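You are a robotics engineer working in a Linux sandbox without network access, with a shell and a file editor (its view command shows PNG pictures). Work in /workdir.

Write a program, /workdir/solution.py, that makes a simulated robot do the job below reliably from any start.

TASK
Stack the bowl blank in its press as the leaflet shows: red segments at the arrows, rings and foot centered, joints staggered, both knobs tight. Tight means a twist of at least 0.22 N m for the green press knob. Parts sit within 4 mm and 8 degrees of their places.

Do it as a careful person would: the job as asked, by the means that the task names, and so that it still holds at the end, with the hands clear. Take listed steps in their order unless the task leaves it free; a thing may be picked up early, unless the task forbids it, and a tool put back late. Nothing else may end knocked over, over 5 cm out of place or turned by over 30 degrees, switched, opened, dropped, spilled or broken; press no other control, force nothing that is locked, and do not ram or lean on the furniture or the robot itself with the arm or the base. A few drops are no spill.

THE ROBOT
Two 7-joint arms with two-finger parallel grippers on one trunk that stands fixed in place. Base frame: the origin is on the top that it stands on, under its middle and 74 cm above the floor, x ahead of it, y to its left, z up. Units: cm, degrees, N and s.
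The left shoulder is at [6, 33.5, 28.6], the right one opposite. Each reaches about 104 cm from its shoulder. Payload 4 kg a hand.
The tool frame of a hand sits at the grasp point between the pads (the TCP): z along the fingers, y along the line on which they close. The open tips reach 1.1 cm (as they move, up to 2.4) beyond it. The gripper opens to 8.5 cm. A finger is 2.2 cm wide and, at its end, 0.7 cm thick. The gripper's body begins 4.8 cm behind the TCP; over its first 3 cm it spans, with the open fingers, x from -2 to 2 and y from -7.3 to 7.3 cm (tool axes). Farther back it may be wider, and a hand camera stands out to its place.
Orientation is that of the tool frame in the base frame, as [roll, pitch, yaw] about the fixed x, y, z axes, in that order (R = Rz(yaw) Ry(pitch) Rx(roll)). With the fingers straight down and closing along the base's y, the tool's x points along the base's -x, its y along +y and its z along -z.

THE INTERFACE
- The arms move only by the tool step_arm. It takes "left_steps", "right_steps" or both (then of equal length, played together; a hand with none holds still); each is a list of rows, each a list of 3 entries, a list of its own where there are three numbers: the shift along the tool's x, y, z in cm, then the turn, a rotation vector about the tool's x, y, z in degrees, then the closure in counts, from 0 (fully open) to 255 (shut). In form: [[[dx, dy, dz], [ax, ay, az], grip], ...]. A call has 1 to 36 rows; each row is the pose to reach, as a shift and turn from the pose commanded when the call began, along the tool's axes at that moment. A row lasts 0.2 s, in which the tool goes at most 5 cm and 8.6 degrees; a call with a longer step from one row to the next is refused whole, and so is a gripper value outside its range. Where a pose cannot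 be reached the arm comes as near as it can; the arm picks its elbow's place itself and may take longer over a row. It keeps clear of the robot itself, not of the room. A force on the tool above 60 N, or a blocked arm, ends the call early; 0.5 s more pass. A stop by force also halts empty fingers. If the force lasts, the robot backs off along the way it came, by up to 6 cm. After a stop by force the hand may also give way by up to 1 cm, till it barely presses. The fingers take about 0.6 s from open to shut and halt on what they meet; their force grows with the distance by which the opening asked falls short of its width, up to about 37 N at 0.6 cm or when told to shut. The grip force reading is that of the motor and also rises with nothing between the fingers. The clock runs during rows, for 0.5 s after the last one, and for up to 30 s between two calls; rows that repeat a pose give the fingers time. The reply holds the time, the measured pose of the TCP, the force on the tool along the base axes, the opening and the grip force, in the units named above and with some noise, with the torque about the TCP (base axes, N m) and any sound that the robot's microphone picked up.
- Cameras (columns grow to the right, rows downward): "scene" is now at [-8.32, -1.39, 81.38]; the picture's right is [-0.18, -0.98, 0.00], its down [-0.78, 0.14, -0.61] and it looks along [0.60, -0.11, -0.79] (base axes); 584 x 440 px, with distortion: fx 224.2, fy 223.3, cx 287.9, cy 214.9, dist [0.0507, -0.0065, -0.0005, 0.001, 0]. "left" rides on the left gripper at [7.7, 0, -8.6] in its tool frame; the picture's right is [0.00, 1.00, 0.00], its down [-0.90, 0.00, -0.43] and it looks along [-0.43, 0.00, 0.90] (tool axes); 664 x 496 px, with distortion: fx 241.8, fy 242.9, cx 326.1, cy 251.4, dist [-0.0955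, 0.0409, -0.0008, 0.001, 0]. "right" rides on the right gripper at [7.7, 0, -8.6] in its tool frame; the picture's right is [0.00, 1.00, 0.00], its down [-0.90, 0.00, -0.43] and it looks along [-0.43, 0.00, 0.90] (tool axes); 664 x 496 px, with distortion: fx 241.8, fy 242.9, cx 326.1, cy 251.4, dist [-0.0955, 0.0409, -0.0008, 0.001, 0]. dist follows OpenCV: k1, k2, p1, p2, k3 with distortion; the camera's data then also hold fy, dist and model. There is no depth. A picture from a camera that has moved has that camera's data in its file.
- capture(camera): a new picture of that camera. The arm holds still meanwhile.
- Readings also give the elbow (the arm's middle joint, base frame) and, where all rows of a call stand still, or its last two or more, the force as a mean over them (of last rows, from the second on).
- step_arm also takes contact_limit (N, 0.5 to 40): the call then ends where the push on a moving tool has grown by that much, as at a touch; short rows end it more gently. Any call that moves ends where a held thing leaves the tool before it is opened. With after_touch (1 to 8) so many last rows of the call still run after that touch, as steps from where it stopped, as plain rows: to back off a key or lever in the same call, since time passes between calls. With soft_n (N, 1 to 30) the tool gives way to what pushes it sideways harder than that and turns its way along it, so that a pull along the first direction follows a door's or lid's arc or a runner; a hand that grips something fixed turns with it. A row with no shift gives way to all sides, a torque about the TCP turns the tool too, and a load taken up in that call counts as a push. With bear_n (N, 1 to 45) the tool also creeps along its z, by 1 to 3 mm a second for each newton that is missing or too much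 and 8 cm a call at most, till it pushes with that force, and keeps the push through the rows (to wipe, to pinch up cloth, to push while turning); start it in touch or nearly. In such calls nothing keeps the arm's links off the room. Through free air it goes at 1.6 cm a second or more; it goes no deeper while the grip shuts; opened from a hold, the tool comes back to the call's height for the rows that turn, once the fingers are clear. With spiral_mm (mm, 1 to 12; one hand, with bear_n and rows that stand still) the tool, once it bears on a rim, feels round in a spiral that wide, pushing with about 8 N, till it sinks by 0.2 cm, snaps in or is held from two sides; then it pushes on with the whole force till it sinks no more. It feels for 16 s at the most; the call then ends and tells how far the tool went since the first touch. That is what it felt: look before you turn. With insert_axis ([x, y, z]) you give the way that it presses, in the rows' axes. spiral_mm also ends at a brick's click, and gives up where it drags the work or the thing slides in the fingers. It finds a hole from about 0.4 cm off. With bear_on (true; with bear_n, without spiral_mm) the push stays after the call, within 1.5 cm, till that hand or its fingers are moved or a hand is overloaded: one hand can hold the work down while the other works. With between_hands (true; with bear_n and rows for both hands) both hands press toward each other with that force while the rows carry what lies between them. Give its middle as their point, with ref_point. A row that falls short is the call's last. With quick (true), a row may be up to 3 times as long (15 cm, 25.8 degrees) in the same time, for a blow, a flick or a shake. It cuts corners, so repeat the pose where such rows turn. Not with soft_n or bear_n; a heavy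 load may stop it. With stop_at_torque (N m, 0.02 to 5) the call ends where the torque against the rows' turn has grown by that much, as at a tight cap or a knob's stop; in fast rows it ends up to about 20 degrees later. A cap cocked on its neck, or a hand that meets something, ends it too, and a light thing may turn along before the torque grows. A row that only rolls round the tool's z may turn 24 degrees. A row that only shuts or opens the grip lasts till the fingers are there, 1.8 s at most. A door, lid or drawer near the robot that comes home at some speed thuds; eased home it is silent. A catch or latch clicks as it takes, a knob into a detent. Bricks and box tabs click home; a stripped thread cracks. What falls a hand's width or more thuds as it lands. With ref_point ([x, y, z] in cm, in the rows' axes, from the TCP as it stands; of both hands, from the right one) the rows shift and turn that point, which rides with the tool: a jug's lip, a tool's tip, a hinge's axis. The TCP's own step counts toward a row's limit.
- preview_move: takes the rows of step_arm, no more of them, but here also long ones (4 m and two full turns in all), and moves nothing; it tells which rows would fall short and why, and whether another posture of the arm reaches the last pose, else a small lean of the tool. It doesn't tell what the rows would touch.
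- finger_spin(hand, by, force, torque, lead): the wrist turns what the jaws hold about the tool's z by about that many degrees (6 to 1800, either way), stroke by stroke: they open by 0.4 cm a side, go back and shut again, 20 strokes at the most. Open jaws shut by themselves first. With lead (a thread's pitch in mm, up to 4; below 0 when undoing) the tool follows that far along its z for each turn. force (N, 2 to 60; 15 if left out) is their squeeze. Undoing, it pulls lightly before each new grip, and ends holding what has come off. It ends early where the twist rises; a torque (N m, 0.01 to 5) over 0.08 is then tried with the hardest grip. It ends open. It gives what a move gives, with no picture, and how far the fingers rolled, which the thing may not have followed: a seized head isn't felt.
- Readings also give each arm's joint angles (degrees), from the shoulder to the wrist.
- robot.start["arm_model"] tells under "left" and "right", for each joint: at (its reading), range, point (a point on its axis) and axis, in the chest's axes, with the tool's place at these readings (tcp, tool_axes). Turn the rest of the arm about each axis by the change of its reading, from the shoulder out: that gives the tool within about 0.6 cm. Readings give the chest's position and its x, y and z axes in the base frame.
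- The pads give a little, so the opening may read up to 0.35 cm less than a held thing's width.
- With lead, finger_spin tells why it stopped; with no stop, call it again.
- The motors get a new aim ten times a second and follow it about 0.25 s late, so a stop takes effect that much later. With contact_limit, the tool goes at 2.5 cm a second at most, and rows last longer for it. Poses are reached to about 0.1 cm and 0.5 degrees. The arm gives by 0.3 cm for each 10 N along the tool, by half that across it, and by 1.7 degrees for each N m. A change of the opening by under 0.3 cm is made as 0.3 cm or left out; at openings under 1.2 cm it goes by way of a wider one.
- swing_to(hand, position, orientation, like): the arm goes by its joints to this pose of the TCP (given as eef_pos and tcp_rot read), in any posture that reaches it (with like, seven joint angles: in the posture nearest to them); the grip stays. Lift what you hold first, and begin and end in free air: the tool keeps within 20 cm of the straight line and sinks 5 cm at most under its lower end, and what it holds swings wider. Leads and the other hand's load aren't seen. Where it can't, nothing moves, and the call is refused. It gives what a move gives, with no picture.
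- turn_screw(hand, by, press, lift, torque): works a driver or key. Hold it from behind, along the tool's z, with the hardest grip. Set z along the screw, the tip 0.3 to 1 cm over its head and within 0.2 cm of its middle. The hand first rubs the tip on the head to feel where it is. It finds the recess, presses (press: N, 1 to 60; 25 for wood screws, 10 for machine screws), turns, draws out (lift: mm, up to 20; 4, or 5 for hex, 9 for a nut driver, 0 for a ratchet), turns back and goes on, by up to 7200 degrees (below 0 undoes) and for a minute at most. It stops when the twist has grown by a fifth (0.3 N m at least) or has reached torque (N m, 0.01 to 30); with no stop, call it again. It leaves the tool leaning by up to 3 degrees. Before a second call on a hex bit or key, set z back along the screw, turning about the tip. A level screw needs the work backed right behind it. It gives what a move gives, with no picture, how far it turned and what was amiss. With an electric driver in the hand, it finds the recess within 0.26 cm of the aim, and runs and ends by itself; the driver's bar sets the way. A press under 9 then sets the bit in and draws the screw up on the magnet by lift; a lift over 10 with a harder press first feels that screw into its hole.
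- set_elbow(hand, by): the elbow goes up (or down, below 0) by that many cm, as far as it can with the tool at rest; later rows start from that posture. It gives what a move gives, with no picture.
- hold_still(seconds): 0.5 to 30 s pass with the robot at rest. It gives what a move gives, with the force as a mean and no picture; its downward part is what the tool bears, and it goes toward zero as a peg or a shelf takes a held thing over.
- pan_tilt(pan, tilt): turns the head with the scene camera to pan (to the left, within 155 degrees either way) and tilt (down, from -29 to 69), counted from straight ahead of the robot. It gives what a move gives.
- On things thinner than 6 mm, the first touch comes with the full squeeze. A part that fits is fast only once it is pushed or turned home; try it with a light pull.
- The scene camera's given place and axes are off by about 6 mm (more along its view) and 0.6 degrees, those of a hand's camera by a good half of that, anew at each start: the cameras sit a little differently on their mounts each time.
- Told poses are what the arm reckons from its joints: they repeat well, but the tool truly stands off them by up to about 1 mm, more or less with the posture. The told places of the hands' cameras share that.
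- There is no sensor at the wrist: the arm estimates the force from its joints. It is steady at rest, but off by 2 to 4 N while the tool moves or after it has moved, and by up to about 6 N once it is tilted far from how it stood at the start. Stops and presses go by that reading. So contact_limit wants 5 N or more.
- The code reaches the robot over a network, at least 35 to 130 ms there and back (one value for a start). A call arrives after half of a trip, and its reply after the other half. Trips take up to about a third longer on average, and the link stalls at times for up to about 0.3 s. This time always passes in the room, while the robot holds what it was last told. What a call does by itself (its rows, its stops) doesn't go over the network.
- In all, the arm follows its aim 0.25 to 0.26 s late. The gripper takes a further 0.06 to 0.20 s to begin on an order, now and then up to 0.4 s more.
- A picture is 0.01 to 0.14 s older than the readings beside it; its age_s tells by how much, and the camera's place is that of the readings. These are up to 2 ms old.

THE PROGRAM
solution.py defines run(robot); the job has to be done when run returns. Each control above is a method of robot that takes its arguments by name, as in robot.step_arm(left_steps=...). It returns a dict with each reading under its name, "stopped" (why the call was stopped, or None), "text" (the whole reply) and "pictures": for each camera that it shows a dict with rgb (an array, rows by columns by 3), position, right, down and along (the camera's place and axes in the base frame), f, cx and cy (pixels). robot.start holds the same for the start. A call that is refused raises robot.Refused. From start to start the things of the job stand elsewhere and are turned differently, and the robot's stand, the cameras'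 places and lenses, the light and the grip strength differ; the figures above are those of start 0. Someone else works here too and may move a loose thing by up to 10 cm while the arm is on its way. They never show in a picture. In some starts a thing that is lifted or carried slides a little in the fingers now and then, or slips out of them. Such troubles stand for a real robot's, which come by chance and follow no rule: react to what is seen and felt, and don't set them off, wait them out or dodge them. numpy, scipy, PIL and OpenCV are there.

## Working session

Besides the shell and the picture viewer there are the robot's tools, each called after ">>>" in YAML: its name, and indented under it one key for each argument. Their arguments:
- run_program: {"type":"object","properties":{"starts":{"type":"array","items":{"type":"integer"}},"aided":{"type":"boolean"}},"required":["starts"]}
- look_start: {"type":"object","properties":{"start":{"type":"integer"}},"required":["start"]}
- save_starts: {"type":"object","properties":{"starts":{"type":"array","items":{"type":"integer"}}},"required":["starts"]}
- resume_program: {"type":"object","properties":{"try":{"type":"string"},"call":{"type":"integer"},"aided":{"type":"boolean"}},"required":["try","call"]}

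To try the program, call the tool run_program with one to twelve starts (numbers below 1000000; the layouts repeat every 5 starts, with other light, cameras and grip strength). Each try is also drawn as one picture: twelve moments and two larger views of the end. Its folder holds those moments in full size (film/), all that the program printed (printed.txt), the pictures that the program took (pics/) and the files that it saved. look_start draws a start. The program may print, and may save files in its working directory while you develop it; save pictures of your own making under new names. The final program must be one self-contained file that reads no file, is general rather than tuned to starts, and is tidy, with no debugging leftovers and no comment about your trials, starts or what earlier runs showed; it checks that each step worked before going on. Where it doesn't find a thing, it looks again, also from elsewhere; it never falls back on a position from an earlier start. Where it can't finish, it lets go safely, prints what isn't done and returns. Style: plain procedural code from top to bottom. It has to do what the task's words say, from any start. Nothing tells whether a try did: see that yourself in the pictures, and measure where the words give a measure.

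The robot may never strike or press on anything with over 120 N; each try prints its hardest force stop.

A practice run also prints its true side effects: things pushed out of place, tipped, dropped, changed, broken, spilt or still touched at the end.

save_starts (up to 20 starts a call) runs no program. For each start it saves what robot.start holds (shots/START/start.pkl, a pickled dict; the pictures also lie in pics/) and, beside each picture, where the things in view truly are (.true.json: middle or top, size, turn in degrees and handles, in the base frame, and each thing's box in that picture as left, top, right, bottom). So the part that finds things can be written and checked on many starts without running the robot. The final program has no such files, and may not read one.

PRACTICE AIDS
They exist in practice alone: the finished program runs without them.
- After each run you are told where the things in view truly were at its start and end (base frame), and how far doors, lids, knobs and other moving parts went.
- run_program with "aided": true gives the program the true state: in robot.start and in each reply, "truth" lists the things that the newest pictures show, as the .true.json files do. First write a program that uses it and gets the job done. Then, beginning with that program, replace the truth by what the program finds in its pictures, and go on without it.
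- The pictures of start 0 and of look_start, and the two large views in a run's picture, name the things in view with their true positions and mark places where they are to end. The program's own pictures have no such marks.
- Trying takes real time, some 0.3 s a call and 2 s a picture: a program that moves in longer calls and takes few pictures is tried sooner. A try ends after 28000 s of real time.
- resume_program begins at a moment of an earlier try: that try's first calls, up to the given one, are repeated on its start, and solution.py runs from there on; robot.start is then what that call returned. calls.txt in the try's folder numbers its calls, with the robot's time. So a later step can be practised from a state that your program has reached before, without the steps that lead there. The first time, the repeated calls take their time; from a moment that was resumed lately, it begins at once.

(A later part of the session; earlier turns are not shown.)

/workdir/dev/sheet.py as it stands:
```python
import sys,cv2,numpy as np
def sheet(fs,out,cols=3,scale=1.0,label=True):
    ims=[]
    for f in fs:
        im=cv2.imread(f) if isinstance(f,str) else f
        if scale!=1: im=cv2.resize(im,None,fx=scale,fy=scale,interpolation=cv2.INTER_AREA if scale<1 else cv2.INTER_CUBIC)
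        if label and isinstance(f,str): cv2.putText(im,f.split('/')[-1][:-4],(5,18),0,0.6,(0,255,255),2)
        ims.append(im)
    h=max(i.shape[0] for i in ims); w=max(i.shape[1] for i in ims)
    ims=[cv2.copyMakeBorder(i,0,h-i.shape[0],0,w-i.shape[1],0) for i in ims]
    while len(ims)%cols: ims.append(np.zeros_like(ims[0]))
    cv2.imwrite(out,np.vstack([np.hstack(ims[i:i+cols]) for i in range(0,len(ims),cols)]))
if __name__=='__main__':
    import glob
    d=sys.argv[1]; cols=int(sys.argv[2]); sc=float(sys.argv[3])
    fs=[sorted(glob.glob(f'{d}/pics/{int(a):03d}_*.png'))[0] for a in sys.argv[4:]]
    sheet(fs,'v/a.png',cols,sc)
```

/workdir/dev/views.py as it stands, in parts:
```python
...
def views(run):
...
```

>>> run_program:
  starts: [24,25,26,27,28,29]

```text
start 24: the program ran to its end; ended at 1673 s after 678 calls; force stops 0; side effects: none; picture: runs/021_start24/film.png
truly, at the start (base frame, cm): bowl press middle [42.7, 3.6, 7.1], turned 43.0 degrees; red segment middle [23.1, -25.6, 2.0], turned 135.0 degrees; pale segment middle [23.0, -35.0, 2.0], turned -42.0 degrees; dark segment middle [18.4, -20.9, 2.0], turned 139.0 degrees; pale segment middle [37.2, -20.8, 2.0], turned 138.0 degrees; red segment middle [27.9, -11.4, 2.0], turned 136.0 degrees; pale segment middle [27.8, -20.9, 2.0], turned -47.0 degrees; dark segment middle [27.7, -30.3, 2.0], turned 131.0 degrees; pale segment middle [13.7, -25.7, 2.0], turned -49.0 degrees; red segment middle [32.5, -25.5, 2.0], turned -47.0 degrees; pale segment middle [23.1, -16.2, 2.0], turned -44.0 degrees; dark segment middle [32.5, -16.1, 2.0], turned 138.0 degrees; pale segment middle [18.3, -30.3, 2.0], turned -41.0 degrees; large glued ring middle [66.8, 14.3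, 1.8], turned 45.0 degrees; small glued ring middle [55.4, 25.7, 1.8], turned 55.0 degrees; bowl foot middle [20.2, -6.7, 2.3], turned 45.0 degrees
truly, at the end (base frame, cm): bowl press middle [42.8, 3.6, 7.1], turned 43.0 degrees; red segment middle [36.4, 2.1, 3.2], turned -167.0 degrees; pale segment middle [47.6, 8.0, 3.2], turned 42.0 degrees; dark segment middle [49.3, 5.0, 3.2], turned 12.0 degrees; pale segment middle [37.9, -0.9, 3.2], turned -137.0 degrees; red segment middle [44.8, 9.8, 3.2], turned 73.0 degrees; pale segment middle [41.4, 10.0, 3.2], turned 103.0 degrees; dark segment middle [38.3, 8.3, 3.2], turned 133.0 degrees; pale segment middle [44.2, -2.8, 3.2], turned -77.0 degrees; red segment middle [47.3, -1.3, 3.2], turned -47.0 degrees; pale segment middle [36.5, 5.5, 3.2], turned 163.0 degrees; dark segment middle [40.8, -2.7, 3.2], turned -108.0 degrees; pale segment middle [49.1, 1.6, 3.2], turned -17.0 degrees; large glued ring middle [42.8, 3.6, 5.2], turned 58.0 degrees; small glued ring middle [42.8, 3.5, 7.0], turned 72.0 degrees; bowl foot middle [42.8, 3.5, 9.3], turned 91.0 degrees
 segment (32.42 -16.21 0.90 | yaw -71.8 lean 0.0)
NOTE swing right [-11.4  20.7   6.4  74.7  -2.3  84.5   2.7] 
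NOTE move aside segment (43.66 -3.26 2.10 | yaw -78.3 lean 0.0) 5 True
NOTE grasp failed segment
NOTE too many segment [('(48.78 -2.96 2.10 | yaw 43.1 lean 0.0)', np.float64(0.8939941972920695)), ('(13.72 -25.68 0.90 | yaw -48.8 lean 0.0)', np.float64(0.9280825856912813))]
NOTE move aside segment (48.86 1.07 2.10 | yaw -17.7 lean 0.0) 5 True
NOTE grasp failed segment
NOTE move aside segment (47.68 7.91 2.70 | yaw 43.2 lean 0.0) 5 True
NOTE grasp failed segment
NOTE move aside segment on its narrow side (58.48 7.87 0.90 | yaw 133.5 lean 0.0) 5 True
NOTE not there segment (58.48 7.87 0.90 | yaw 133.5 lean 0.0)
PLACED segment 0.89 error [ 0.13 -0.01 -0.03 -0.16 -0.38  0.06]
PLACED segment 0.98 error [ 0.01 -0.1   0.04  0.1  -0.04  0.52]
PLACED segment 1.00 error [-0.04 -0.06  0.01 -0.03 -0.1   0.35]
PLACED segment 1.00 error [-0.01 -0.01  0.02 -0.02 -0.02 -0.7 ]
PLACED segment 1.00 error [ 0.08 -0.04  0.05  0.1  -0.03 -0.13]
PLACED segment 1.00 error [ 0.01 -0.02  0.02 -0.    0.03 -0.06]
PLACED segment 1.00 error [-0.    0.01  0.03 -0.01 -0.07  0.56]
PLACED segment 1.00 error [-0.03 -0.02  0.05  0.13  0.12  0.67]
PLACED large ring 0.97 error [ 0.05  0.01  0.07  0.18 -0.16  0.01]
PLACED small ring 1.00 error [ 0.02 -0.04  0.07  0.08  0.01 -0.3 ]
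PLACED foot 0.97 error [ 0.05 -0.1   0.04 -0.21 -0.09 -0.  ]
NOTE travel short left cost 0.8 heard: thud | stopped in row 13 (left hand): the held thing left the tool; the commanded pose is now the measured one
NOTE LOST bar (50.15 10.29 20.84 | yaw -45.0 lean 154.8) heard: thud | stopped in row 13 (left hand): the held thing left the tool; the commanded pose is now the measured one
NOTE move aside bar (54.78 14.26 0.90 | yaw 135.5 lean 0.0) 1 True
NOTE grasp failed bar
NOTE move aside bar (54.77 14.30 0.90 | yaw 135.5 lean 0.0) 1 True
NOTE grasp failed bar
NOTE swing left [-11.6  21.3   6.5  73.9  -2.4  84.8   2.9] 
NOTE move aside bar (54.80 14.25 0.90 | yaw 135.5 lean 0.0) 1 True
NOTE grasp failed bar
NOTE move aside bar (54.75 14.28 0.90 | yaw 135.6 lean 0.0) 1 True
NOTE grasp failed bar
NOTE no route left
NOTE swing left [-10.9  21.3   7.3  73.7  -2.5  85.    3.1] 
NOTE survey afresh bar
NOTE no route right
NOTE swing right [-12.7  20.9   5.   74.5  -2.   84.6   2.7] 
NOTE no route left
NOTE swing left [-11.1  21.3   7.1  73.9  -2.6  84.9   3.1] 
NOTE survey afresh bar
Not finished: a bar was not found.

start 25: the simulator could not run this start; take another

start 26: the program ran to its end; ended at 1124 s after 622 calls; force stops 0; side effects: none; picture: runs/021_start26/film.png
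truly, at the start (base frame, cm): bowl press middle [40.8, 3.5, 7.1], turned 42.0 degrees; red segment middle [23.0, -25.6, 2.0], turned 135.0 degrees; pale segment middle [22.9, -35.0, 2.0], turned -42.0 degrees; dark segment middle [18.3, -20.9, 2.0], turned 139.0 degrees; pale segment middle [37.1, -20.8, 2.0], turned 138.0 degrees; red segment middle [27.8, -11.4, 2.0], turned 136.0 degrees; pale segment middle [27.7, -20.8, 2.0], turned -47.0 degrees; dark segment middle [27.6, -30.2, 2.0], turned 131.0 degrees; pale segment middle [13.6, -25.6, 2.0], turned -49.0 degrees; red segment middle [32.4, -25.5, 2.0], turned -47.0 degrees; pale segment middle [23.0, -16.2, 2.0], turned -44.0 degrees; dark segment middle [32.5, -16.1, 2.0], turned 138.0 degrees; pale segment middle [18.2, -30.3, 2.0], turned -41.0 degrees; large glued ring middle [67.8, 14.5, 1.8], turned 47.0 degrees; small glued ring middle [56.2, 25.6, 1.8], turned 57.0 degrees; bowl foot middle [20.1, -6.7, 2.3], turned 45.0 degrees
truly, at the end (base frame, cm): bowl press middle [40.7, 3.7, 7.1], turned 40.0 degrees; red segment middle [34.3, 2.6, 3.2], turned -170.0 degrees; dark segment middle [47.1, 4.8, 3.2], turned 10.0 degrees; pale segment middle [35.7, -0.5, 3.2], turned -140.0 degrees; red segment middle [44.9, -1.4, 3.2], turned -50.0 degrees; pale segment middle [41.9, -2.8, 3.2], turned -80.0 degrees; dark segment middle [36.4, 8.8, 3.2], turned 130.0 degrees; pale segment middle [34.5, 6.0, 3.2], turned 160.0 degrees; dark segment middle [38.4, -2.5, 3.2], turned -110.0 degrees; pale segment middle [46.8, 1.5, 3.2], turned -20.0 degrees; large glued ring middle [40.7, 3.6, 5.2], turned -5.0 degrees; small glued ring middle [40.7, 3.6, 7.0], turned 11.0 degrees; bowl foot middle [40.6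, 3.6, 9.3], turned 26.0 degrees; press bar middle [40.7, 3.6, 11.8], turned 40.0 degrees; green press knob middle [31.9, -3.7, 14.4], turned -70.0 degrees; green press knob middle [49.5, 11.1, 14.4], turned -128.0 degrees
PLACED segment 0.87 error [-0.06 -0.07 -0.04 -0.04 -0.1   0.26]
PLACED segment 0.98 error [ 0.05  0.01  0.01 -0.06  0.13  0.62]
NOTE slid segment 0.97 [-0.12  0.03  0.23] [-0.03  0.51  0.01]
PLACED segment 0.98 error [-0.02 -0.11  0.01  0.09 -0.16  0.04]
PLACED segment 1.00 error [-0.01  0.02  0.08  0.41  0.17 -0.33]
PLACED segment 0.93 error [ 0.06 -0.   -0.04 -0.46 -0.06  0.83]
PLACED segment 0.98 error [-0.06 -0.01 -0.02  0.33 -0.06  0.41]
PLACED segment 1.00 error [-0.01 -0.02  0.01  0.02 -0.01  0.05]
PLACED segment 1.00 error [ 0.03 -0.   -0.01  0.03  0.02  0.41]
PLACED segment 1.00 error [ 0.    0.08  0.02 -0.03  0.13  0.12]
NOTE slid segment 1.00 [-0.1   0.01 -0.14] [-0.02  0.05  0.05]
PLACED segment 1.00 error [-0.03  0.01 -0.02 -0.07  0.02 -0.11]
PLACED segment 1.00 error [-0.08  0.01 -0.06 -0.02 -0.17  0.37]
NOTE put failed segment (0, 0)
NOTE put failed segment (0.1, 0)
PLACED segment 1.00 error [-0.    0.02 -0.03  0.01  0.1  -0.49]
NOTE slid large ring 0.96 [-0.08  0.02  0.51] [-0.59  0.5  -0.08]
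PLACED large ring 0.97 error [ 0.02 -0.05  0.05 -0.24 -0.44 -0.36]
NOTE slid small ring 1.00 [ 0.   -0.06 -0.09] [-0.27  3.91 -0.27]
PLACED small ring 1.00 error [ 0.04 -0.07  0.09  0.16 -0.09  0.46]
PLACED foot 0.95 error [-0.01 -0.03  0.02 -0.03 -0.08 -0.  ]
NOTE slid bar 1.00 [-0.31  0.02  0.25] [ 0.04  0.54 -0.12]
PLACED bar 0.97 error [-0.06 -0.05  0.02 -0.1  -0.12  0.03]
NOTE slid knob 0.95 [ 0.08  0.02 -0.21] [-0.2   1.79  0.02]
NOTE slid knob 0.92 [ 0.13  0.03 -0.36] [-0.02  3.9   0.04]
NOTE put failed knob (0, 0)
NOTE put failed knob (0.1, 0)
NOTE slid knob 0.97 [-0.07  0.01  0.09] [-0.03  2.05  0.03]
NOTE put failed knob (-0.1, 0)
NOTE put failed knob (0, 0.1)
The blank is stacked and both knobs are tight.
NOTE travel short left cost 0.5

start 27: the program ran to its end; ended at 1134 s after 619 calls; force stops 0; side effects: none; picture: runs/021_start27/film.png
truly, at the start (base frame, cm): bowl press middle [43.6, 1.6, 7.1], turned 43.0 degrees; red segment middle [23.7, -26.7, 2.0], turned 134.0 degrees; pale segment middle [23.4, -36.1, 2.0], turned -44.0 degrees; dark segment middle [19.1, -22.0, 2.0], turned 138.0 degrees; pale segment middle [37.9, -22.3, 2.0], turned 137.0 degrees; red segment middle [28.8, -12.7, 2.0], turned 135.0 degrees; pale segment middle [28.5, -22.1, 2.0], turned -48.0 degrees; dark segment middle [28.2, -31.5, 2.0], turned 130.0 degrees; pale segment middle [14.3, -26.6, 2.0], turned -50.0 degrees; red segment middle [33.1, -26.9, 2.0], turned -48.0 degrees; pale segment middle [23.9, -17.3, 2.0], turned -46.0 degrees; dark segment middle [33.4, -17.5, 2.0], turned 137.0 degrees; pale segment middle [18.8, -31.4, 2.0], turned -42.0 degrees; large glued ring middle [66.5, 18.0, 1.8], turned 38.0 degrees; small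 glued ring middle [56.5, 30.6, 1.8], turned 48.0 degrees; bowl foot middle [21.2, -7.8, 2.3], turned 44.0 degrees
truly, at the end (base frame, cm): bowl press middle [43.4, 1.8, 7.1], turned 42.0 degrees; red segment middle [37.0, 0.4, 3.2], turned -167.0 degrees; dark segment middle [49.9, 3.2, 3.2], turned 12.0 degrees; pale segment middle [38.5, -2.7, 3.2], turned -137.0 degrees; pale segment middle [37.1, 3.8, 3.2], turned 162.0 degrees; dark segment middle [39.0, 6.7, 3.2], turned 132.0 degrees; red segment middle [47.9, -3.1, 3.2], turned -47.0 degrees; pale segment middle [44.9, -4.7, 3.2], turned -77.0 degrees; dark segment middle [41.5, -4.5, 3.2], turned -108.0 degrees; pale segment middle [49.7, -0.2, 3.2], turned -18.0 degrees; large glued ring middle [43.4, 1.8, 5.2], turned 28.0 degrees; small glued ring middle [43.4, 1.8, 7.0], turned 42.0 degrees; bowl foot middle [43.4, 1.8, 9.3], turned 58.0 degrees; press bar middle [43.3, 1.8, 11.8], turned -138.0 degrees; green press knob middle [34.9, -6.0, 14.4], turned 77.0 degrees; green press knob middle [51.9, 9.5, 14.4], turned 129.0 degrees
PLACED segment 0.84 error [ 0.06 -0.04 -0.04 -0.2   0.1  -0.02]
PLACED segment 1.00 error [ 0.04 -0.   -0.03  0.1  -0.   -0.84]
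NOTE not there segment (23.56 -26.86 0.90 | yaw 134.4 lean 0.0)
NOTE move aside segment (25.63 -29.00 0.90 | yaw 131.0 lean 0.0) 3 True
NOTE set down segment (28.73 -12.83 0.90 | yaw -165.4 lean 0.0)
PLACED segment 0.97 error [ 0.02  0.02 -0.04  0.08 -0.09 -0.1 ]
PLACED segment 0.93 error [ 0.05 -0.08  0.06  0.25  0.41  0.62]
PLACED segment 0.93 error [ 0.16 -0.05  0.1   0.12 -0.31 -0.43]
PLACED segment 0.94 error [-0.   -0.02 -0.02 -0.02  0.04  0.15]
PLACED segment 1.00 error [-0.04 -0.07  0.01  0.09  0.01  0.12]
PLACED segment 1.00 error [ 0.05  0.04 -0.01 -0.09 -0.02 -0.07]
PLACED segment 1.00 error [ 0.02  0.    0.08 -0.01  0.24  0.16]
PLACED segment 1.00 error [ 0.01 -0.03  0.01  0.04 -0.1  -0.2 ]
PLACED segment 1.00 error [ 0.1  -0.04  0.05  0.1  -0.03  0.43]
PLACED segment 1.00 error [-0.01 -0.01  0.07  0.03 -0.06 -0.46]
PLACED large ring 0.93 error [ 0.04  0.01  0.07 -0.09 -0.1   0.14]
NOTE slid small ring 1.00 [ 0.1   0.13 -0.13] [0.13 0.16 0.17]
PLACED small ring 0.97 error [-0.   -0.    0.07 -0.06  0.06 -0.15]
PLACED foot 0.96 error [ 0.05  0.04  0.02  0.11 -0.1  -0.  ]
PLACED bar 0.97 error [-0.02  0.01  0.05 -0.16 -0.17 -0.22]
NOTE slid knob 0.99 [ 0.09  0.04 -0.21] [-0.06  1.   -0.01]
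The blank is stacked and both knobs are tight.
NOTE travel short left cost 0.7

start 28: the program ran to its end; ended at 1043 s after 579 calls; force stops 0; side effects: none; picture: runs/021_start28/film.png
truly, at the start (base frame, cm): bowl press middle [42.7, 3.2, 7.1], turned 40.0 degrees; red segment middle [23.1, -25.6, 2.0], turned 135.0 degrees; pale segment middle [23.0, -35.0, 2.0], turned -42.0 degrees; dark segment middle [18.4, -20.9, 2.0], turned 139.0 degrees; pale segment middle [37.2, -20.8, 2.0], turned 138.0 degrees; red segment middle [27.9, -11.5, 2.0], turned 136.0 degrees; pale segment middle [27.8, -20.9, 2.0], turned -47.0 degrees; dark segment middle [27.7, -30.3, 2.0], turned 131.0 degrees; pale segment middle [13.6, -25.7, 2.0], turned -49.0 degrees; red segment middle [32.5, -25.5, 2.0], turned -47.0 degrees; pale segment middle [23.1, -16.2, 2.0], turned -44.0 degrees; dark segment middle [32.5, -16.1, 2.0], turned 138.0 degrees; pale segment middle [18.3, -30.3, 2.0], turned -41.0 degrees; large glued ring middle [67.2, 15.2, 1.8], turned 38.0 degrees; small glued ring middle [57.2, 27.8, 1.8], turned 48.0 degrees; bowl foot middle [20.2, -6.7, 2.3], turned 45.0 degrees
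truly, at the end (base frame, cm): bowl press middle [42.6, 3.4, 7.1], turned 39.0 degrees; red segment middle [36.1, 2.3, 3.2], turned -171.0 degrees; dark segment middle [49.1, 4.3, 3.2], turned 9.0 degrees; pale segment middle [37.5, -0.8, 3.2], turned -141.0 degrees; pale segment middle [36.5, 5.7, 3.2], turned 159.0 degrees; dark segment middle [38.4, 8.5, 3.2], turned 129.0 degrees; red segment middle [46.8, -1.8, 3.2], turned -51.0 degrees; pale segment middle [43.8, -3.2, 3.2], turned -80.0 degrees; dark segment middle [40.3, -2.8, 3.2], turned -111.0 degrees; pale segment middle [48.7, 1.0, 3.2], turned -21.0 degrees; large glued ring middle [42.6, 3.3, 5.2], turned 54.0 degrees; small glued ring middle [42.6, 3.3, 7.0], turned 39.0 degrees; bowl foot middle [42.6, 3.4, 9.3], turned 78.0 degrees; press bar middle [42.6, 3.3, 11.8], turned -141.0 degrees; green press knob middle [33.6, -3.9, 14.4], turned -65.0 degrees; green press knob middle [51.5, 10.6, 14.4], turned -136.0 degrees
PLACED segment 0.98 error [ 0.03  0.02 -0.06 -0.12  0.14  0.29]
PLACED segment 0.93 error [ 0.02 -0.02 -0.02  0.01 -0.12 -0.37]
PLACED segment 0.94 error [-0.   -0.06 -0.06  0.06 -0.01 -0.05]
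PLACED segment 0.96 error [ 0.    0.07  0.09  0.09  0.02 -0.73]
PLACED segment 0.84 error [ 0.1  -0.05  0.02 -0.7  -0.27  0.65]
PLACED segment 0.94 error [-0.02 -0.02  0.04 -0.01  0.03  0.22]
PLACED segment 1.00 error [-0.04 -0.04  0.07 -0.18 -0.07  0.05]
PLACED segment 1.00 error [ 0.07 -0.03  0.01 -0.06 -0.01 -0.17]
PLACED segment 1.00 error [ 0.01 -0.04  0.09  0.09 -0.06  0.17]
PLACED segment 1.00 error [-0.    0.01  0.03 -0.03 -0.04  0.06]
PLACED segment 1.00 error [ 0.09 -0.02  0.04 -0.15  0.13  0.45]
PLACED segment 1.00 error [ 0.05  0.02  0.03  0.06 -0.18  0.5 ]
NOTE slid large ring 0.99 [ 0.07  0.03 -0.17] [-0.02 -0.09  0.05]
PLACED large ring 0.95 error [ 0.04 -0.05  0.11 -0.07 -0.32  0.22]
NOTE slid small ring 0.97 [ 0.08 -0.07 -0.1 ] [-0.1  -0.1  -0.13]
PLACED small ring 1.00 error [ 0.   -0.04  0.1  -0.19 -0.15  0.02]
PLACED foot 0.90 error [ 0.04  0.02  0.02  0.1   0.03 -0.  ]
PLACED bar 0.97 error [-0.01 -0.02  0.04  0.13 -0.21  0.13]
NOTE put failed knob (0, 0)
NOTE put failed knob (0.1, 0)
NOTE slid knob 0.88 [ 0.04  0.01 -0.28] [-0.09  0.38  0.04]
The blank is stacked and both knobs are tight.
NOTE travel short left cost 1.0

start 29: the program ran to its end; ended at 1078 s after 567 calls; force stops 0; side effects: none; picture: runs/021_start29/film.png
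truly, at the start (base frame, cm): bowl press middle [42.7, 3.6, 7.1], turned 43.0 degrees; red segment middle [23.1, -25.6, 2.0], turned 135.0 degrees; pale segment middle [23.0, -35.0, 2.0], turned -42.0 degrees; dark segment middle [18.4, -20.9, 2.0], turned 139.0 degrees; pale segment middle [37.2, -20.8, 2.0], turned 138.0 degrees; red segment middle [27.9, -11.4, 2.0], turned 136.0 degrees; pale segment middle [27.8, -20.9, 2.0], turned -47.0 degrees; dark segment middle [27.7, -30.3, 2.0], turned 131.0 degrees; pale segment middle [13.7, -25.7, 2.0], turned -49.0 degrees; red segment middle [32.5, -25.5, 2.0], turned -47.0 degrees; pale segment middle [23.1, -16.2, 2.0], turned -44.0 degrees; dark segment middle [32.5, -16.1, 2.0], turned 138.0 degrees; pale segment middle [18.3, -30.3, 2.0], turned -41.0 degrees; large glued ring middle [66.8, 14.3, 1.8], turned 45.0 degrees; small glued ring middle [55.4, 25.7, 1.8], turned 55.0 degrees; bowl foot middle [20.2, -6.7, 2.3], turned 45.0 degrees
truly, at the end (base frame, cm): bowl press middle [42.7, 3.7, 7.1], turned 41.0 degrees; red segment middle [36.2, 2.5, 3.2], turned -169.0 degrees; pale segment middle [47.7, 8.0, 3.2], turned 41.0 degrees; dark segment middle [49.1, 5.0, 3.2], turned 10.0 degrees; pale segment middle [37.6, -0.6, 3.2], turned -140.0 degrees; red segment middle [44.9, 10.0, 3.2], turned 70.0 degrees; pale segment middle [41.5, 10.3, 3.2], turned 101.0 degrees; dark segment middle [38.4, 8.7, 3.2], turned 131.0 degrees; pale segment middle [43.9, -2.7, 3.2], turned -80.0 degrees; red segment middle [47.0, -1.3, 3.2], turned -50.0 degrees; pale segment middle [36.4, 5.9, 3.2], turned 161.0 degrees; dark segment middle [40.5, -2.5, 3.2], turned -109.0 degrees; pale segment middle [48.9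, 1.5, 3.2], turned -19.0 degrees; large glued ring middle [42.7, 3.7, 5.2], turned 25.0 degrees; small glued ring middle [42.6, 3.7, 7.0], turned 70.0 degrees; bowl foot middle [42.7, 3.7, 9.3], turned 30.0 degrees
PLACED segment 0.93 error [ 0.05 -0.04 -0.01 -0.1   0.11  0.35]
PLACED segment 0.91 error [-0.04 -0.04 -0.    0.1   0.05  0.44]
PLACED segment 0.91 error [ 0.06 -0.04 -0.03  0.09  0.04 -0.16]
PLACED segment 1.00 error [-0.03  0.06  0.07  0.6   0.21  0.14]
PLACED segment 0.96 error [-0.02  0.04  0.02 -0.55  0.01  1.15]
PLACED segment 1.00 error [-0.   -0.    0.04  0.17 -0.05 -0.42]
PLACED segment 1.00 error [-0.06 -0.09  0.01  0.11  0.03 -0.28]
PLACED segment 1.00 error [-0.02 -0.02  0.01 -0.01 -0.04  0.28]
PLACED segment 1.00 error [ 0.01 -0.    0.02  0.05 -0.02  0.33]
PLACED segment 1.00 error [ 0.02 -0.03  0.03  0.   -0.07 -0.38]
PLACED segment 1.00 error [-0.02  0.06  0.05 -0.14  0.36  0.22]
PLACED segment 1.00 error [-0.02 -0.03  0.06 -0.02 -0.03  0.36]
PLACED large ring 0.96 error [ 0.03 -0.06  0.05  0.04 -0.3  -0.06]
PLACED small ring 1.00 error [-0.03  0.    0.08  0.06 -0.09 -0.04]
NOTE not there foot (20.18 -6.87 0.90 | yaw -8.9 lean 0.0)
PLACED foot 0.97 error [ 0.01  0.01  0.03 -0.17 -0.1  -0.  ]
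PLACED bar 0.95 error [ 0.01 -0.05 -0.02 -0.07  0.31  0.12]
NOTE travel short left cost 1.1 
NOTE travel short left cost 1.1 
The blank is stacked and both knobs are tight.
NOTE travel short left cost 1.0
```

```bash
cd /workdir && ls runs/021_start24 | head -40 && cat runs/021_start24/printed.txt | head -40
```

```text
calls.txt
film
film.png
log.txt
pics
printed.txt
solution.py
state_049.pkl
state_066.pkl
state_085.pkl
state_104.pkl
state_226.pkl
state_244.pkl
state_266.pkl
state_287.pkl
state_306.pkl
state_325.pkl
state_342.pkl
state_361.pkl
state_376.pkl
state_391.pkl
state_406.pkl
views.pkl
PLACED segment 1.00 error [-0.01 -0.05 -0.05  0.19  0.2   0.02]
PLACED segment 0.91 error [ 0.06 -0.02  0.   -0.1   0.08  0.02]
PLACED segment 0.96 error [ 0.09 -0.06 -0.    0.16 -0.03 -1.22]
PLACED segment 0.85 error [0.01 0.01 0.1  0.16 0.14 0.1 ]
NOTE travel short left cost 0.3 heard: thud | stopped in row 15 (left hand): the held thing left the tool; the commanded pose is now the measured one
NOTE LOST segment (40.87 -2.70 20.96 | yaw -82.5 lean 179.8) heard: thud | stopped in row 15 (left hand): the held thing left the tool; the commanded pose is now the measured one
NOTE too many segment [('(23.07 -35.04 0.90 | yaw -42.2 lean 0.0)', np.float64(0.9054135816941424))]
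NOTE move aside segment (40.61 -2.37 2.10 | yaw 176.2 lean 0.0) 6 True
NOTE set down segment (32.42 -16.21 0.90 | yaw -71.8 lean 0.0)
NOTE swing right [-11.4  20.7   6.4  74.7  -2.3  84.5   2.7] 
NOTE move aside segment (43.66 -3.26 2.10 | yaw -78.3 lean 0.0) 5 True
NOTE grasp failed segment
NOTE too many segment [('(48.78 -2.96 2.10 | yaw 43.1 lean 0.0)', np.float64(0.8939941972920695)), ('(13.72 -25.68 0.90 | yaw -48.8 lean 0.0)', np.float64(0.9280825856912813))]
NOTE move aside segment (48.86 1.07 2.10 | yaw -17.7 lean 0.0) 5 True
NOTE grasp failed segment
NOTE move aside segment (47.68 7.91 2.70 | yaw 43.2 lean 0.0) 5 True
NOTE grasp failed segment
NOTE move aside segment on its narrow side (58.48 7.87 0.90 | yaw 133.5 lean 0.0) 5 True
NOTE not there segment (58.48 7.87 0.90 | yaw 133.5 lean 0.0)
PLACED segment 0.89 error [ 0.13 -0.01 -0.03 -0.16 -0.38  0.06]
PLACED segment 0.98 error [ 0.01 -0.1   0.04  0.1  -0.04  0.52]
PLACED segment 1.00 error [-0.04 -0.06  0.01 -0.03 -0.1   0.35]
PLACED segment 1.00 error [-0.01 -0.01  0.02 -0.02 -0.02 -0.7 ]
PLACED segment 1.00 error [ 0.08 -0.04  0.05  0.1  -0.03 -0.13]
PLACED segment 1.00 error [ 0.01 -0.02  0.02 -0.    0.03 -0.06]
PLACED segment 1.00 error [-0.    0.01  0.03 -0.01 -0.07  0.56]
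PLACED segment 1.00 error [-0.03 -0.02  0.05  0.13  0.12  0.67]
PLACED large ring 0.97 error [ 0.05  0.01  0.07  0.18 -0.16  0.01]
PLACED small ring 1.00 error [ 0.02 -0.04  0.07  0.08  0.01 -0.3 ]
PLACED foot 0.97 error [ 0.05 -0.1   0.04 -0.21 -0.09 -0.  ]
NOTE travel short left cost 0.8 heard: thud | stopped in row 13 (left hand): the held thing left the tool; the commanded pose is now the measured one
NOTE LOST bar (50.15 10.29 20.84 | yaw -45.0 lean 154.8) heard: thud | stopped in row 13 (left hand): the held thing left the tool; the commanded pose is now the measured one
NOTE move aside bar (54.78 14.26 0.90 | yaw 135.5 lean 0.0) 1 True
NOTE grasp failed bar
NOTE move aside bar (54.77 14.30 0.90 | yaw 135.5 lean 0.0) 1 True
NOTE grasp failed bar
NOTE swing left [-11.6  21.3   6.5  73.9  -2.4  84.8   2.9] 
NOTE move aside bar (54.80 14.25 0.90 | yaw 135.5 lean 0.0) 1 True
NOTE grasp failed bar
NOTE move aside bar (54.75 14.28 0.90 | yaw 135.6 lean 0.0) 1 True
```

View /workdir/runs/021_start24/film.png

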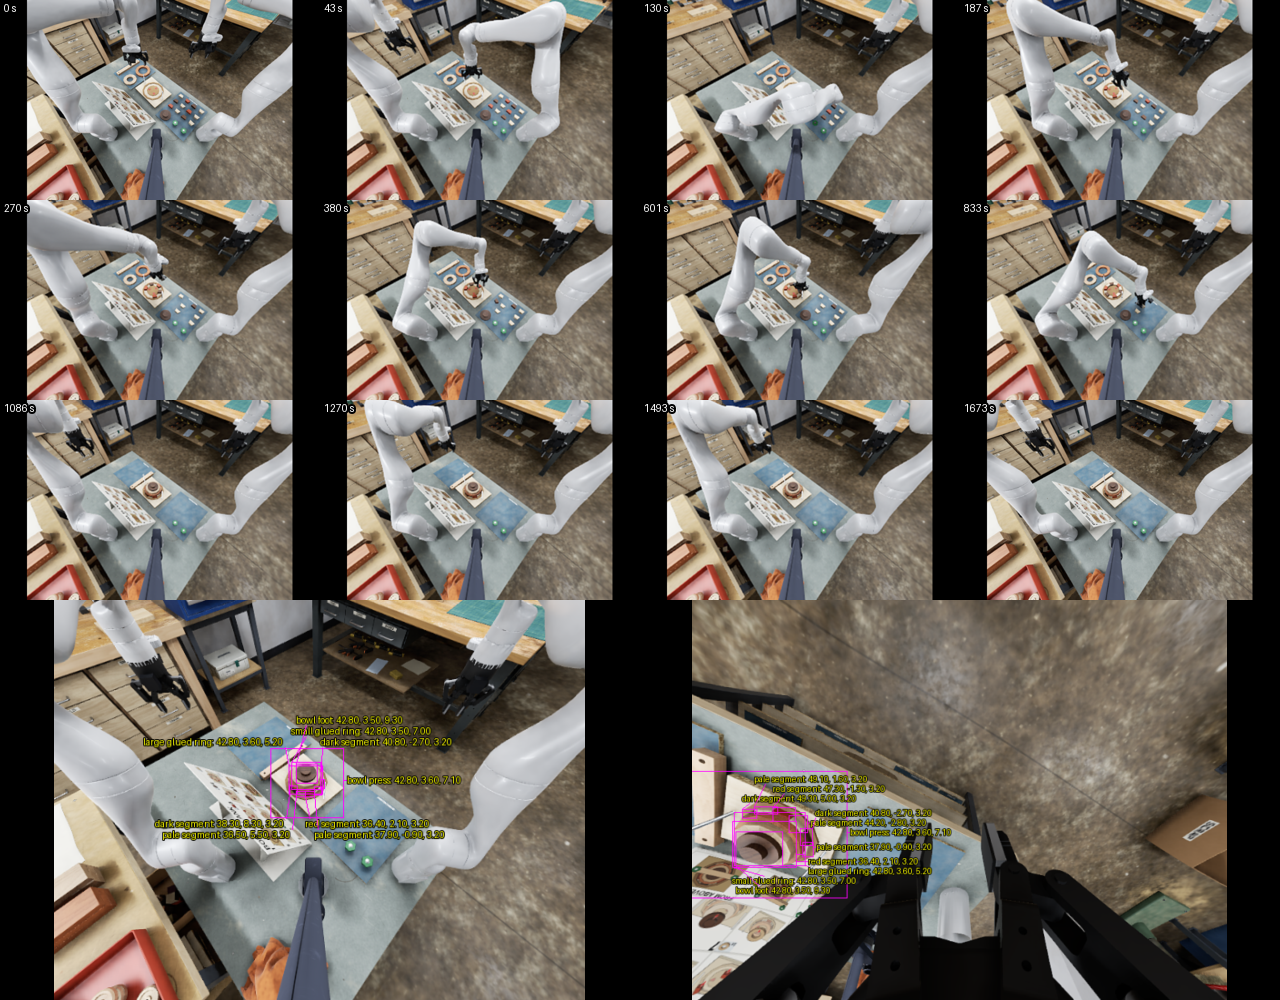

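```bash
cd /workdir && grep -n "LOST bar" runs/021_start24/log.txt | cut -c1-150; awk -F'[][ ]' '$2>=412 && $2<=470' runs/021_start24/log.txt | grep -v "  move\|elbow\|  try" | cut -c1-220 | head -70; ls runs/021_start24/pics | grep png | tr '\n' ' ' | cut -c1-3000
```

```text
845:[413 967s] NOTE LOST bar (50.15 10.29 20.84 | yaw -45.0 lean 154.8) heard: thud | stopped in row 13 (left hand): the held thing left the tool; the
[412 964s]   travel left cost 0.8 turn -92 False 0 26 [ 17.  39. -10.  90. -19.  62. 122.]
[413 967s] NOTE travel short left cost 0.8 heard: thud | stopped in row 13 (left hand): the held thing left the tool; the commanded pose is now the measured one
[413 967s] NOTE LOST bar (50.15 10.29 20.84 | yaw -45.0 lean 154.8) heard: thud | stopped in row 13 (left hand): the held thing left the tool; the commanded pose is now the measured one
[414 967s]   travel left cost 0.5 turn 17 False 0 4 [ 45.  18.  24. 107. -15.  37.  14.]
[416 969s] look left 2.7
[418 970s] look left 2.7
[418 970s]   floors bar (54.77 14.30 0.89 | yaw 135.6 lean 0.1) 0.88 [0.88 0.65 0.52 0.53]
[419 970s]   travel left cost 0.3 turn -43 False 0 16 [ 77.  21.   9. 102.  -6.  38.   6.]
[421 981s] look left 2.7
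[423 982s] look left 2.7
[424 982s]   travel left cost 0.2 turn 11 False 0 8 [ 67.  33.  12.  81. -10.  46.   8.]
[426 990s] look left 2.7
[428 991s] look left 2.7
[429 991s]   travel left cost 0.6 turn -49 False 0 12 [ 57.  35. -19.  88. -19.  32.  53.]
[431 1000s] look left 2.7
[433 1001s] look left 2.7
[434 1001s]   travel left cost 0.8 turn 91 False 0 31 [ 27.  35.  18.  78. -15.  49.  11.]
[436 1016s] look left 2.7
[438 1017s] look left 2.7
[439 1017s]   travel left cost 0.9 turn 9 False 0 7 [ 33.  20.  33. 106. -21.  38.  20.]
[441 1027s] look left 2.7
[443 1028s] look left 2.7
[443 1028s]    checks bar (54.78 14.26 0.97 | yaw 135.5 lean 0.2) [1. 1.] [ 0.1  -0.14  5.32]
[443 1028s]    checks bar (54.78 14.26 0.99 | yaw 135.5 lean 0.2) [1. 1.] [ 0.1  -0.14  5.32]
[443 1028s] found bar (54.78 14.26 0.90 | yaw 135.5 lean 0.0) 1.00 [ 0.1  -0.14  5.32]
[443 1028s]   travel left cost 1.2 turn 24 True 3 14 [  3.  22.  29.  74. -11.  86.  10.]
[448 1042s] PLAN bar (54.78 14.26 0.90 | yaw 135.5 lean 0.0) (71.68 29.40 0.90 | yaw 14.7 lean 0.0) left 8 1.3 cost 1.2 0.6 further 2.0 2
[448 1042s] NOTE move aside bar (54.78 14.26 0.90 | yaw 135.5 lean 0.0) 1 True
[448 1042s]   travel left cost 0.7 turn -59 False 0 20 [ 27.  44.  13.  99. -14.  39.  37.]
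[450 1048s] look left 4.9
[450 1048s] pick bar (54.72 14.30 0.92 | yaw 135.5 lean 0.0) 1.00 moved [-0.06  0.04  0.02]
[452 1052s] NOTE grasp failed bar
[455 1054s]   travel left cost 0.4 turn 23 False 0 11 [ 35.  21.  20. 102. -13.  39.  13.]
[457 1057s] look left 4.9
[459 1058s] look left 4.9
[459 1058s]   floors bar (54.79 14.30 0.93 | yaw 135.6 lean 0.1) 0.88 [0.88 0.5  0.68 0.34]
[460 1058s]   travel left cost 0.3 turn -18 False 0 6 [ 52.  15.  16. 111.  -9.  35.   9.]
[462 1066s] look left 4.9
[464 1068s] look left 4.9
[464 1068s]    checks bar (54.77 14.28 0.92 | yaw 135.5 lean 0.1) [1.   1.   0.98] [ 0.1  -0.15  5.28]
[464 1068s]    checks bar (54.77 14.28 0.92 | yaw 135.5 lean 0.1) [0.98 1.   1.  ] [ 0.1  -0.15  5.28]
[464 1068s]   floors bar (54.02 14.02 2.00 | yaw 135.6 lean 0.2) 0.44 [0.81 0.42 0.43 0.49]
[464 1068s]    checks bar (54.65 14.40 0.89 | yaw 135.5 lean 0.2) [0.98 1.   1.  ] [ 0.1  -0.15  5.28]
[464 1068s] found bar (54.77 14.30 0.90 | yaw 135.5 lean 0.0) 0.99 [ 0.1  -0.15  5.28]
[464 1068s]   travel left cost 1.3 turn 54 True 0 23 [ 10.  24.  41.  75. -16.  87.  15.]
[467 1081s] PLAN bar (54.77 14.30 0.90 | yaw 135.5 lean 0.0) (71.68 29.40 0.90 | yaw 14.7 lean 0.0) left 9 1.3 cost 1.3 0.0 further 2.5 2
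[467 1081s] NOTE move aside bar (54.77 14.30 0.90 | yaw 135.5 lean 0.0) 1 True
[467 1081s]   travel left cost 1.2 turn -59 True 0 23 [  6.  38.  -7. 118. -42.   9.  73.]
[469 1093s] look left 4.9
[469 1093s] pick bar (54.75 14.28 0.94 | yaw 135.5 lean 0.0) 1.00 moved [-0.02 -0.02  0.04]
000_left.png 000_right.png 000_scene.png 004_left.png 007_left.png 009_left.png 012_left.png 018_right.png 023_right.png 028_right.png 033_right.png 040_left.png 042_left.png 046_left.png 053_left.png 055_left.png 063_left.png 067_left.png 073_left.png 075_left.png 083_left.png 089_left.png 095_left.png 097_left.png 105_left.png 108_left.png 116_left.png 118_left.png 126_left.png 133_left.png 141_left.png 143_left.png 152_right.png 164_right.png 167_right.png 178_left.png 186_left.png 188_left.png 194_right.png 203_right.png 205_right.png 213_right.png 222_right.png 224_right.png 235_left.png 238_left.png 240_left.png 243_left.png 246_left.png 249_left.png 254_left.png 256_left.png 264_left.png 268_left.png 273_left.png 275_left.png 283_left.png 291_right.png 297_right.png 299_right.png 306_right.png 312_right.png 319_right.png 321_right.png 329_right.png 334_left.png 339_left.png 341_left.png 349_left.png 352_left.png 359_left.png 361_left.png 368_left.png 371_left.png 377_left.png 379_left.png 386_left.png 391_left.png 397_left.png 399_left.png 406_left.png 409_left.png 414_left.png 416_left.png 421_left.png 424_left.png 429_left.png 431_left.png 437_left.png 440_left.png 445_left.png 447_left.png 452_left.png 455_left.png 462_left.png 464_left.png 468_left.png 470_left.png 473_left.png 475_left.png 478_left.png 480_left.png 483_left.png 485_left.png 488_left.png 491_left.png 498_left.png 505_left.png 507_left.png 510_left.png 512_left.png 518_left.png 525_left.png 527_left.png 530_left.png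 532_left.png 539_left.png 547_left.png 549_left.png 552_left.png 554_left.png 560_left.png 567_left.png 569_left.png 573_left.png 575_left.png 578_left.png 580_left.png 583_left.png 585_left.png 590_left.png 592_left.png 596_left.png 598_left.png 602_left.png 604_left.png 607_left.png 609_left.png 612_left.png 614_left.png 617_left.png 619_left.png 626_right.png 628_right.png 633_left.png 635_left.png 640_right.png 642_right.png 647_left.png 649_left.png 652_left.png 654_left.png 657_left.png 659_left.png 662_left.png 664_left.png 667_left.png 669_left.png 672_left.png 674_left.png 679_left.png 681_left.png 684_left.png 686_left.png 689_left.png 691_left.png 694_left.png 696_left.png 699_left.png 701_left.png 707_right.png 709_right.png 716_left.png 718_left.png 723_right.png 725_right.png 729_left.png 731_left.png 
```

```bash
cd /workdir && cat dev/views.py dev/h.py; cat dev/resume.py
```

```text
from h import *
import h
def views(run):
    d=f'/workdir/runs/{run}'; out=[]
    pics=sorted(glob.glob(d+'/pics/*.png')); pics=[p for p in pics if not os.path.basename(p).startswith('000')]
    with open(d+'/views.pkl','rb') as f:
        while True:
            try: out.append(pickle.load(f))
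            except EOFError: break
    for v,p in zip(out,pics): v['file']=p
    assert len(out)==len(pics),(len(out),len(pics))
    return {v['call']:v for v in out}
def K(k): return 'segment' if k.endswith(' segment') else k
def use(v):
    v=dict(v); v['image']=cv2.imread(v['file'])[...,::-1].astype(np.float32)
    state.setdefault('mount',{})[v['hand']]=v['mount']; state.setdefault('tint',{})[v['hand']]=v['tint']
    state['press']=v['press']; state['stack']=[(K(k),p) for k,p in v['stack']]; state['held']=v['held']; state['loose']=[dict(shape=K(k),pose=p,share=1,colour=np.zeros(3)) for k,p in v['loose']]
    state['misses']=[]
    return v
import sys,glob,json,pickle,time,importlib,os
sys.path.insert(0,'/workdir/dev'); sys.path.insert(0,'/workdir')
import numpy as np, cv2
np.set_printoptions(suppress=True,precision=2,linewidth=200)
exec(''.join(open(f).read() for f in sorted(glob.glob('/workdir/src/[a-e]_*.py'))))
from sheet import sheet
from cam import load
def init(start):
    state.clear(); state.update({'camera on tool':{},'mount':{h:np.eye(4) for h in('left','right')},'tint':{h:np.zeros(3) for h in('left','right')}})
    for h in ('left','right'):
        T=pose(start[h+'_eef_pos']); T[:3,:3]=Rotation.from_euler('xyz',start[h+'_tcp_rot'],degrees=True).as_matrix()
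        state['camera on tool'][h]=inverse(T)@make_view(h,start['pictures'][h],8.5)['told']
def shot(n):
    s=pickle.load(open(f'/workdir/shots/{n}/start.pkl','rb')); init(s)
    return s,json.load(open(f'/workdir/shots/{n}/pics/000_scene.true.json'))['things']
def V(run,n,width=8.5):
    f=glob.glob(f'/workdir/runs/{run:03d}_*/pics/{n:03d}_*.png')[0]
    return make_view(f.split('_')[-1][:-4],load(f),width)
def log(*a): print(*a)
def draw(view,items,sc=2,others=(),hand=False,crop=None,held=False):
    im=cv2.resize(np.clip(view['image'][...,::-1],0,255).astype(np.uint8),None,fx=sc,fy=sc,interpolation=cv2.INTER_CUBIC)
    P=[]
    for kind,place in items:
        e=visible_edges(view,kind,place,others); uv=project(view,mapped(place,e[:,:3])); P.append(uv)
        for q in (uv+0.5)*sc-0.5: cv2.circle(im,tuple((q*16).astype(int).tolist()),int(12+3*sc),(255,255,0),-1,cv2.LINE_AA,4)
    if hand:
        for c in hand_corners(view['width'])[:-2]:
            uv=project(view,mapped(view['tool'],c)); cv2.polylines(im,[cv2.convexHull(((uv+.5)*sc).astype(np.int32))],True,(0,255,0),1)
    if crop and P and len(np.vstack(P)):
        P=np.vstack(P); lo=np.maximum((P.min(0)-crop)*sc,0).astype(int); hi=((P.max(0)+crop)*sc).astype(int); im=im[lo[1]:hi[1],lo[0]:hi[0]]
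    return im
def show(T): return '(%.2f %.2f %.2f | yaw %.1f lean %.1f)'%(*T[:3,3],yaw_of(T),lean_of(T))
SH=[0,1,2,3,4,6,7,8,9,10,11,12,13,14,17,18,19]
"""python3 dev/resume.py runs/DIR CALL [extra.py] : builds a solution.py that goes on from a checkpoint"""
import sys,base64,subprocess
d,n=sys.argv[1],int(sys.argv[2])
b=base64.b64encode(open(f'{d}/state_{n:03d}.pkl','rb').read()).decode()
body=open(sys.argv[3]).read() if len(sys.argv)>3 else 'def go_on():\n    build(state.get("arrows", np.array([30,150,270])))\n'
open('/tmp/res.py','w').write(f'''{body}
def run(robot):
    import pickle, base64
    state.update(pickle.loads(base64.b64decode("{b}")))
    state.update(robot=robot, views=[], readings={{}})
    call("hold_still", seconds=0.5)
    go_on()
''')
subprocess.run(['python3','dev/build.py','/tmp/res.py'])
```

```bash
cd /workdir && cat dev/sheet.py; python3 - <<'E'
import cv2,numpy as np
d='runs/021_start24/pics/'
ims=[cv2.imread(d+f) for f in ('414_left.png','445_left.png','447_left.png','452_left.png')]
cv2.imwrite('v/a.png',np.vstack([np.hstack(ims[:2]),np.hstack(ims[2:])]))
E
awk -F'[][ ]' '$2>=448 && $2<=455' runs/021_start24/log.txt | grep "  move" | cut -c1-330
```

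```text
import sys,cv2,numpy as np
def sheet(fs,out,cols=3,scale=1.0,label=True):
    ims=[]
    for f in fs:
        im=cv2.imread(f) if isinstance(f,str) else f
        if scale!=1: im=cv2.resize(im,None,fx=scale,fy=scale,interpolation=cv2.INTER_AREA if scale<1 else cv2.INTER_CUBIC)
        if label and isinstance(f,str): cv2.putText(im,f.split('/')[-1][:-4],(5,18),0,0.6,(0,255,255),2)
        ims.append(im)
    h=max(i.shape[0] for i in ims); w=max(i.shape[1] for i in ims)
    ims=[cv2.copyMakeBorder(i,0,h-i.shape[0],0,w-i.shape[1],0) for i in ims]
    while len(ims)%cols: ims.append(np.zeros_like(ims[0]))
    cv2.imwrite(out,np.vstack([np.hstack(ims[i:i+cols]) for i in range(0,len(ims),cols)]))
if __name__=='__main__':
    import glob
    d=sys.argv[1]; cols=int(sys.argv[2]); sc=float(sys.argv[3])
    fs=[sorted(glob.glob(f'{d}/pics/{int(a):03d}_*.png'))[0] for a in sys.argv[4:]]
    sheet(fs,'v/a.png',cols,sc)
[449 1048s]   move l [51.93 17.07  7.52] h-44 err [ 0.06  0.03 -0.16  0.21  0.21  0.09] F [0.  1.3 0.1] w 4.92 j [ 28.  40.  13.  96. -12.  45.  36.] el 60.71  
[451 1049s]   move l [51.87 17.1   6.22] h-44 err [0.01 0.08 0.   0.14 0.   0.06] F [-0.4  0.5  0.5] w 4.92 j [ 27.  41.  13.  98. -12.  43.  36.] el 60.31  
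[452 1052s]   move l [51.87 17.1   3.52] h-44 err [-0.03  0.13  0.64 -0.29  0.28 -0.04] F [-0.5  1.7  1.2] w 4.92 j [ 26.  43.  12.  98. -13.  40.  37.] el 59.19 {'contact_limit': 10} stopped in row 6 (left hand): the force on the tool changed by as much as was asked; the commanded pose now lies on the row's line, as far along a
[453 1052s]   move l [51.84 17.23  4.16] h-44 err [ 0.02 -0.02  0.01  0.07 -0.07  0.  ] F [-0.4  1.6  0.5] w 4.92 j [ 26.  43.  12.  98. -13.  40.  37.] el 59.2  
[454 1054s]   move l [51.84 17.23  9.16] h-44 err [-0.05 -0.15  0.03  0.07 -0.21  0.  ] F [-0.6  0.3  0.5] w 4.92 j [ 27.  38.  13.  96. -11.  47.  35.] el 61.7  
```

View /workdir/v/a.png

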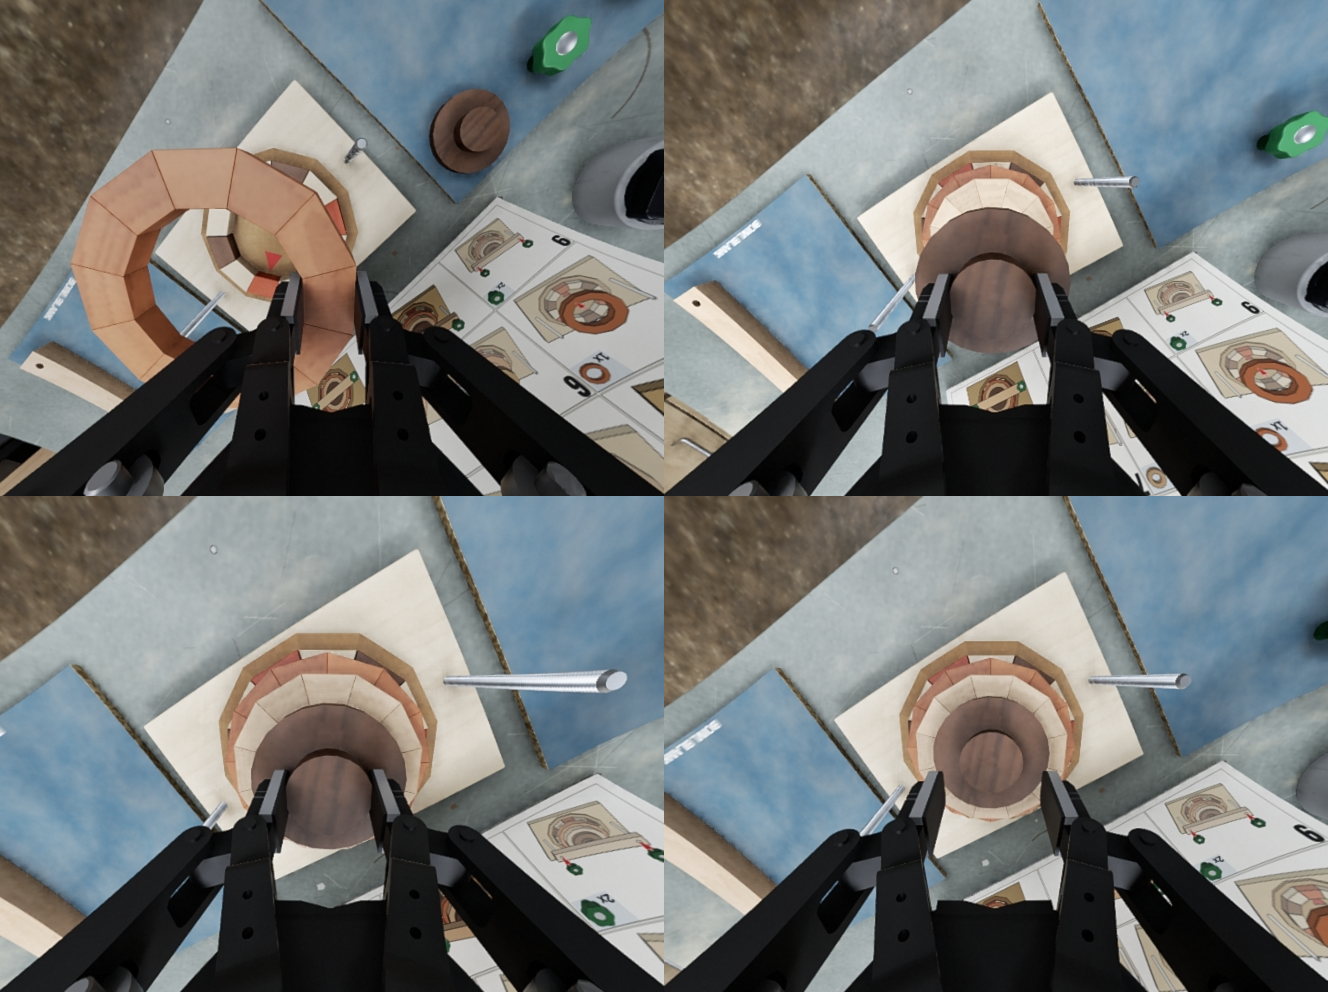

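```bash
cd /workdir/dev && python3 - <<'E'
from views import *
V=views('021_start24')
ims=[cv2.imread(V[c]['file']) for c in (416,441,450,469)]
cv2.imwrite('../v/a.png',np.vstack([np.hstack(ims[:2]),np.hstack(ims[2:])]))
E
```

```text
(no output)
```

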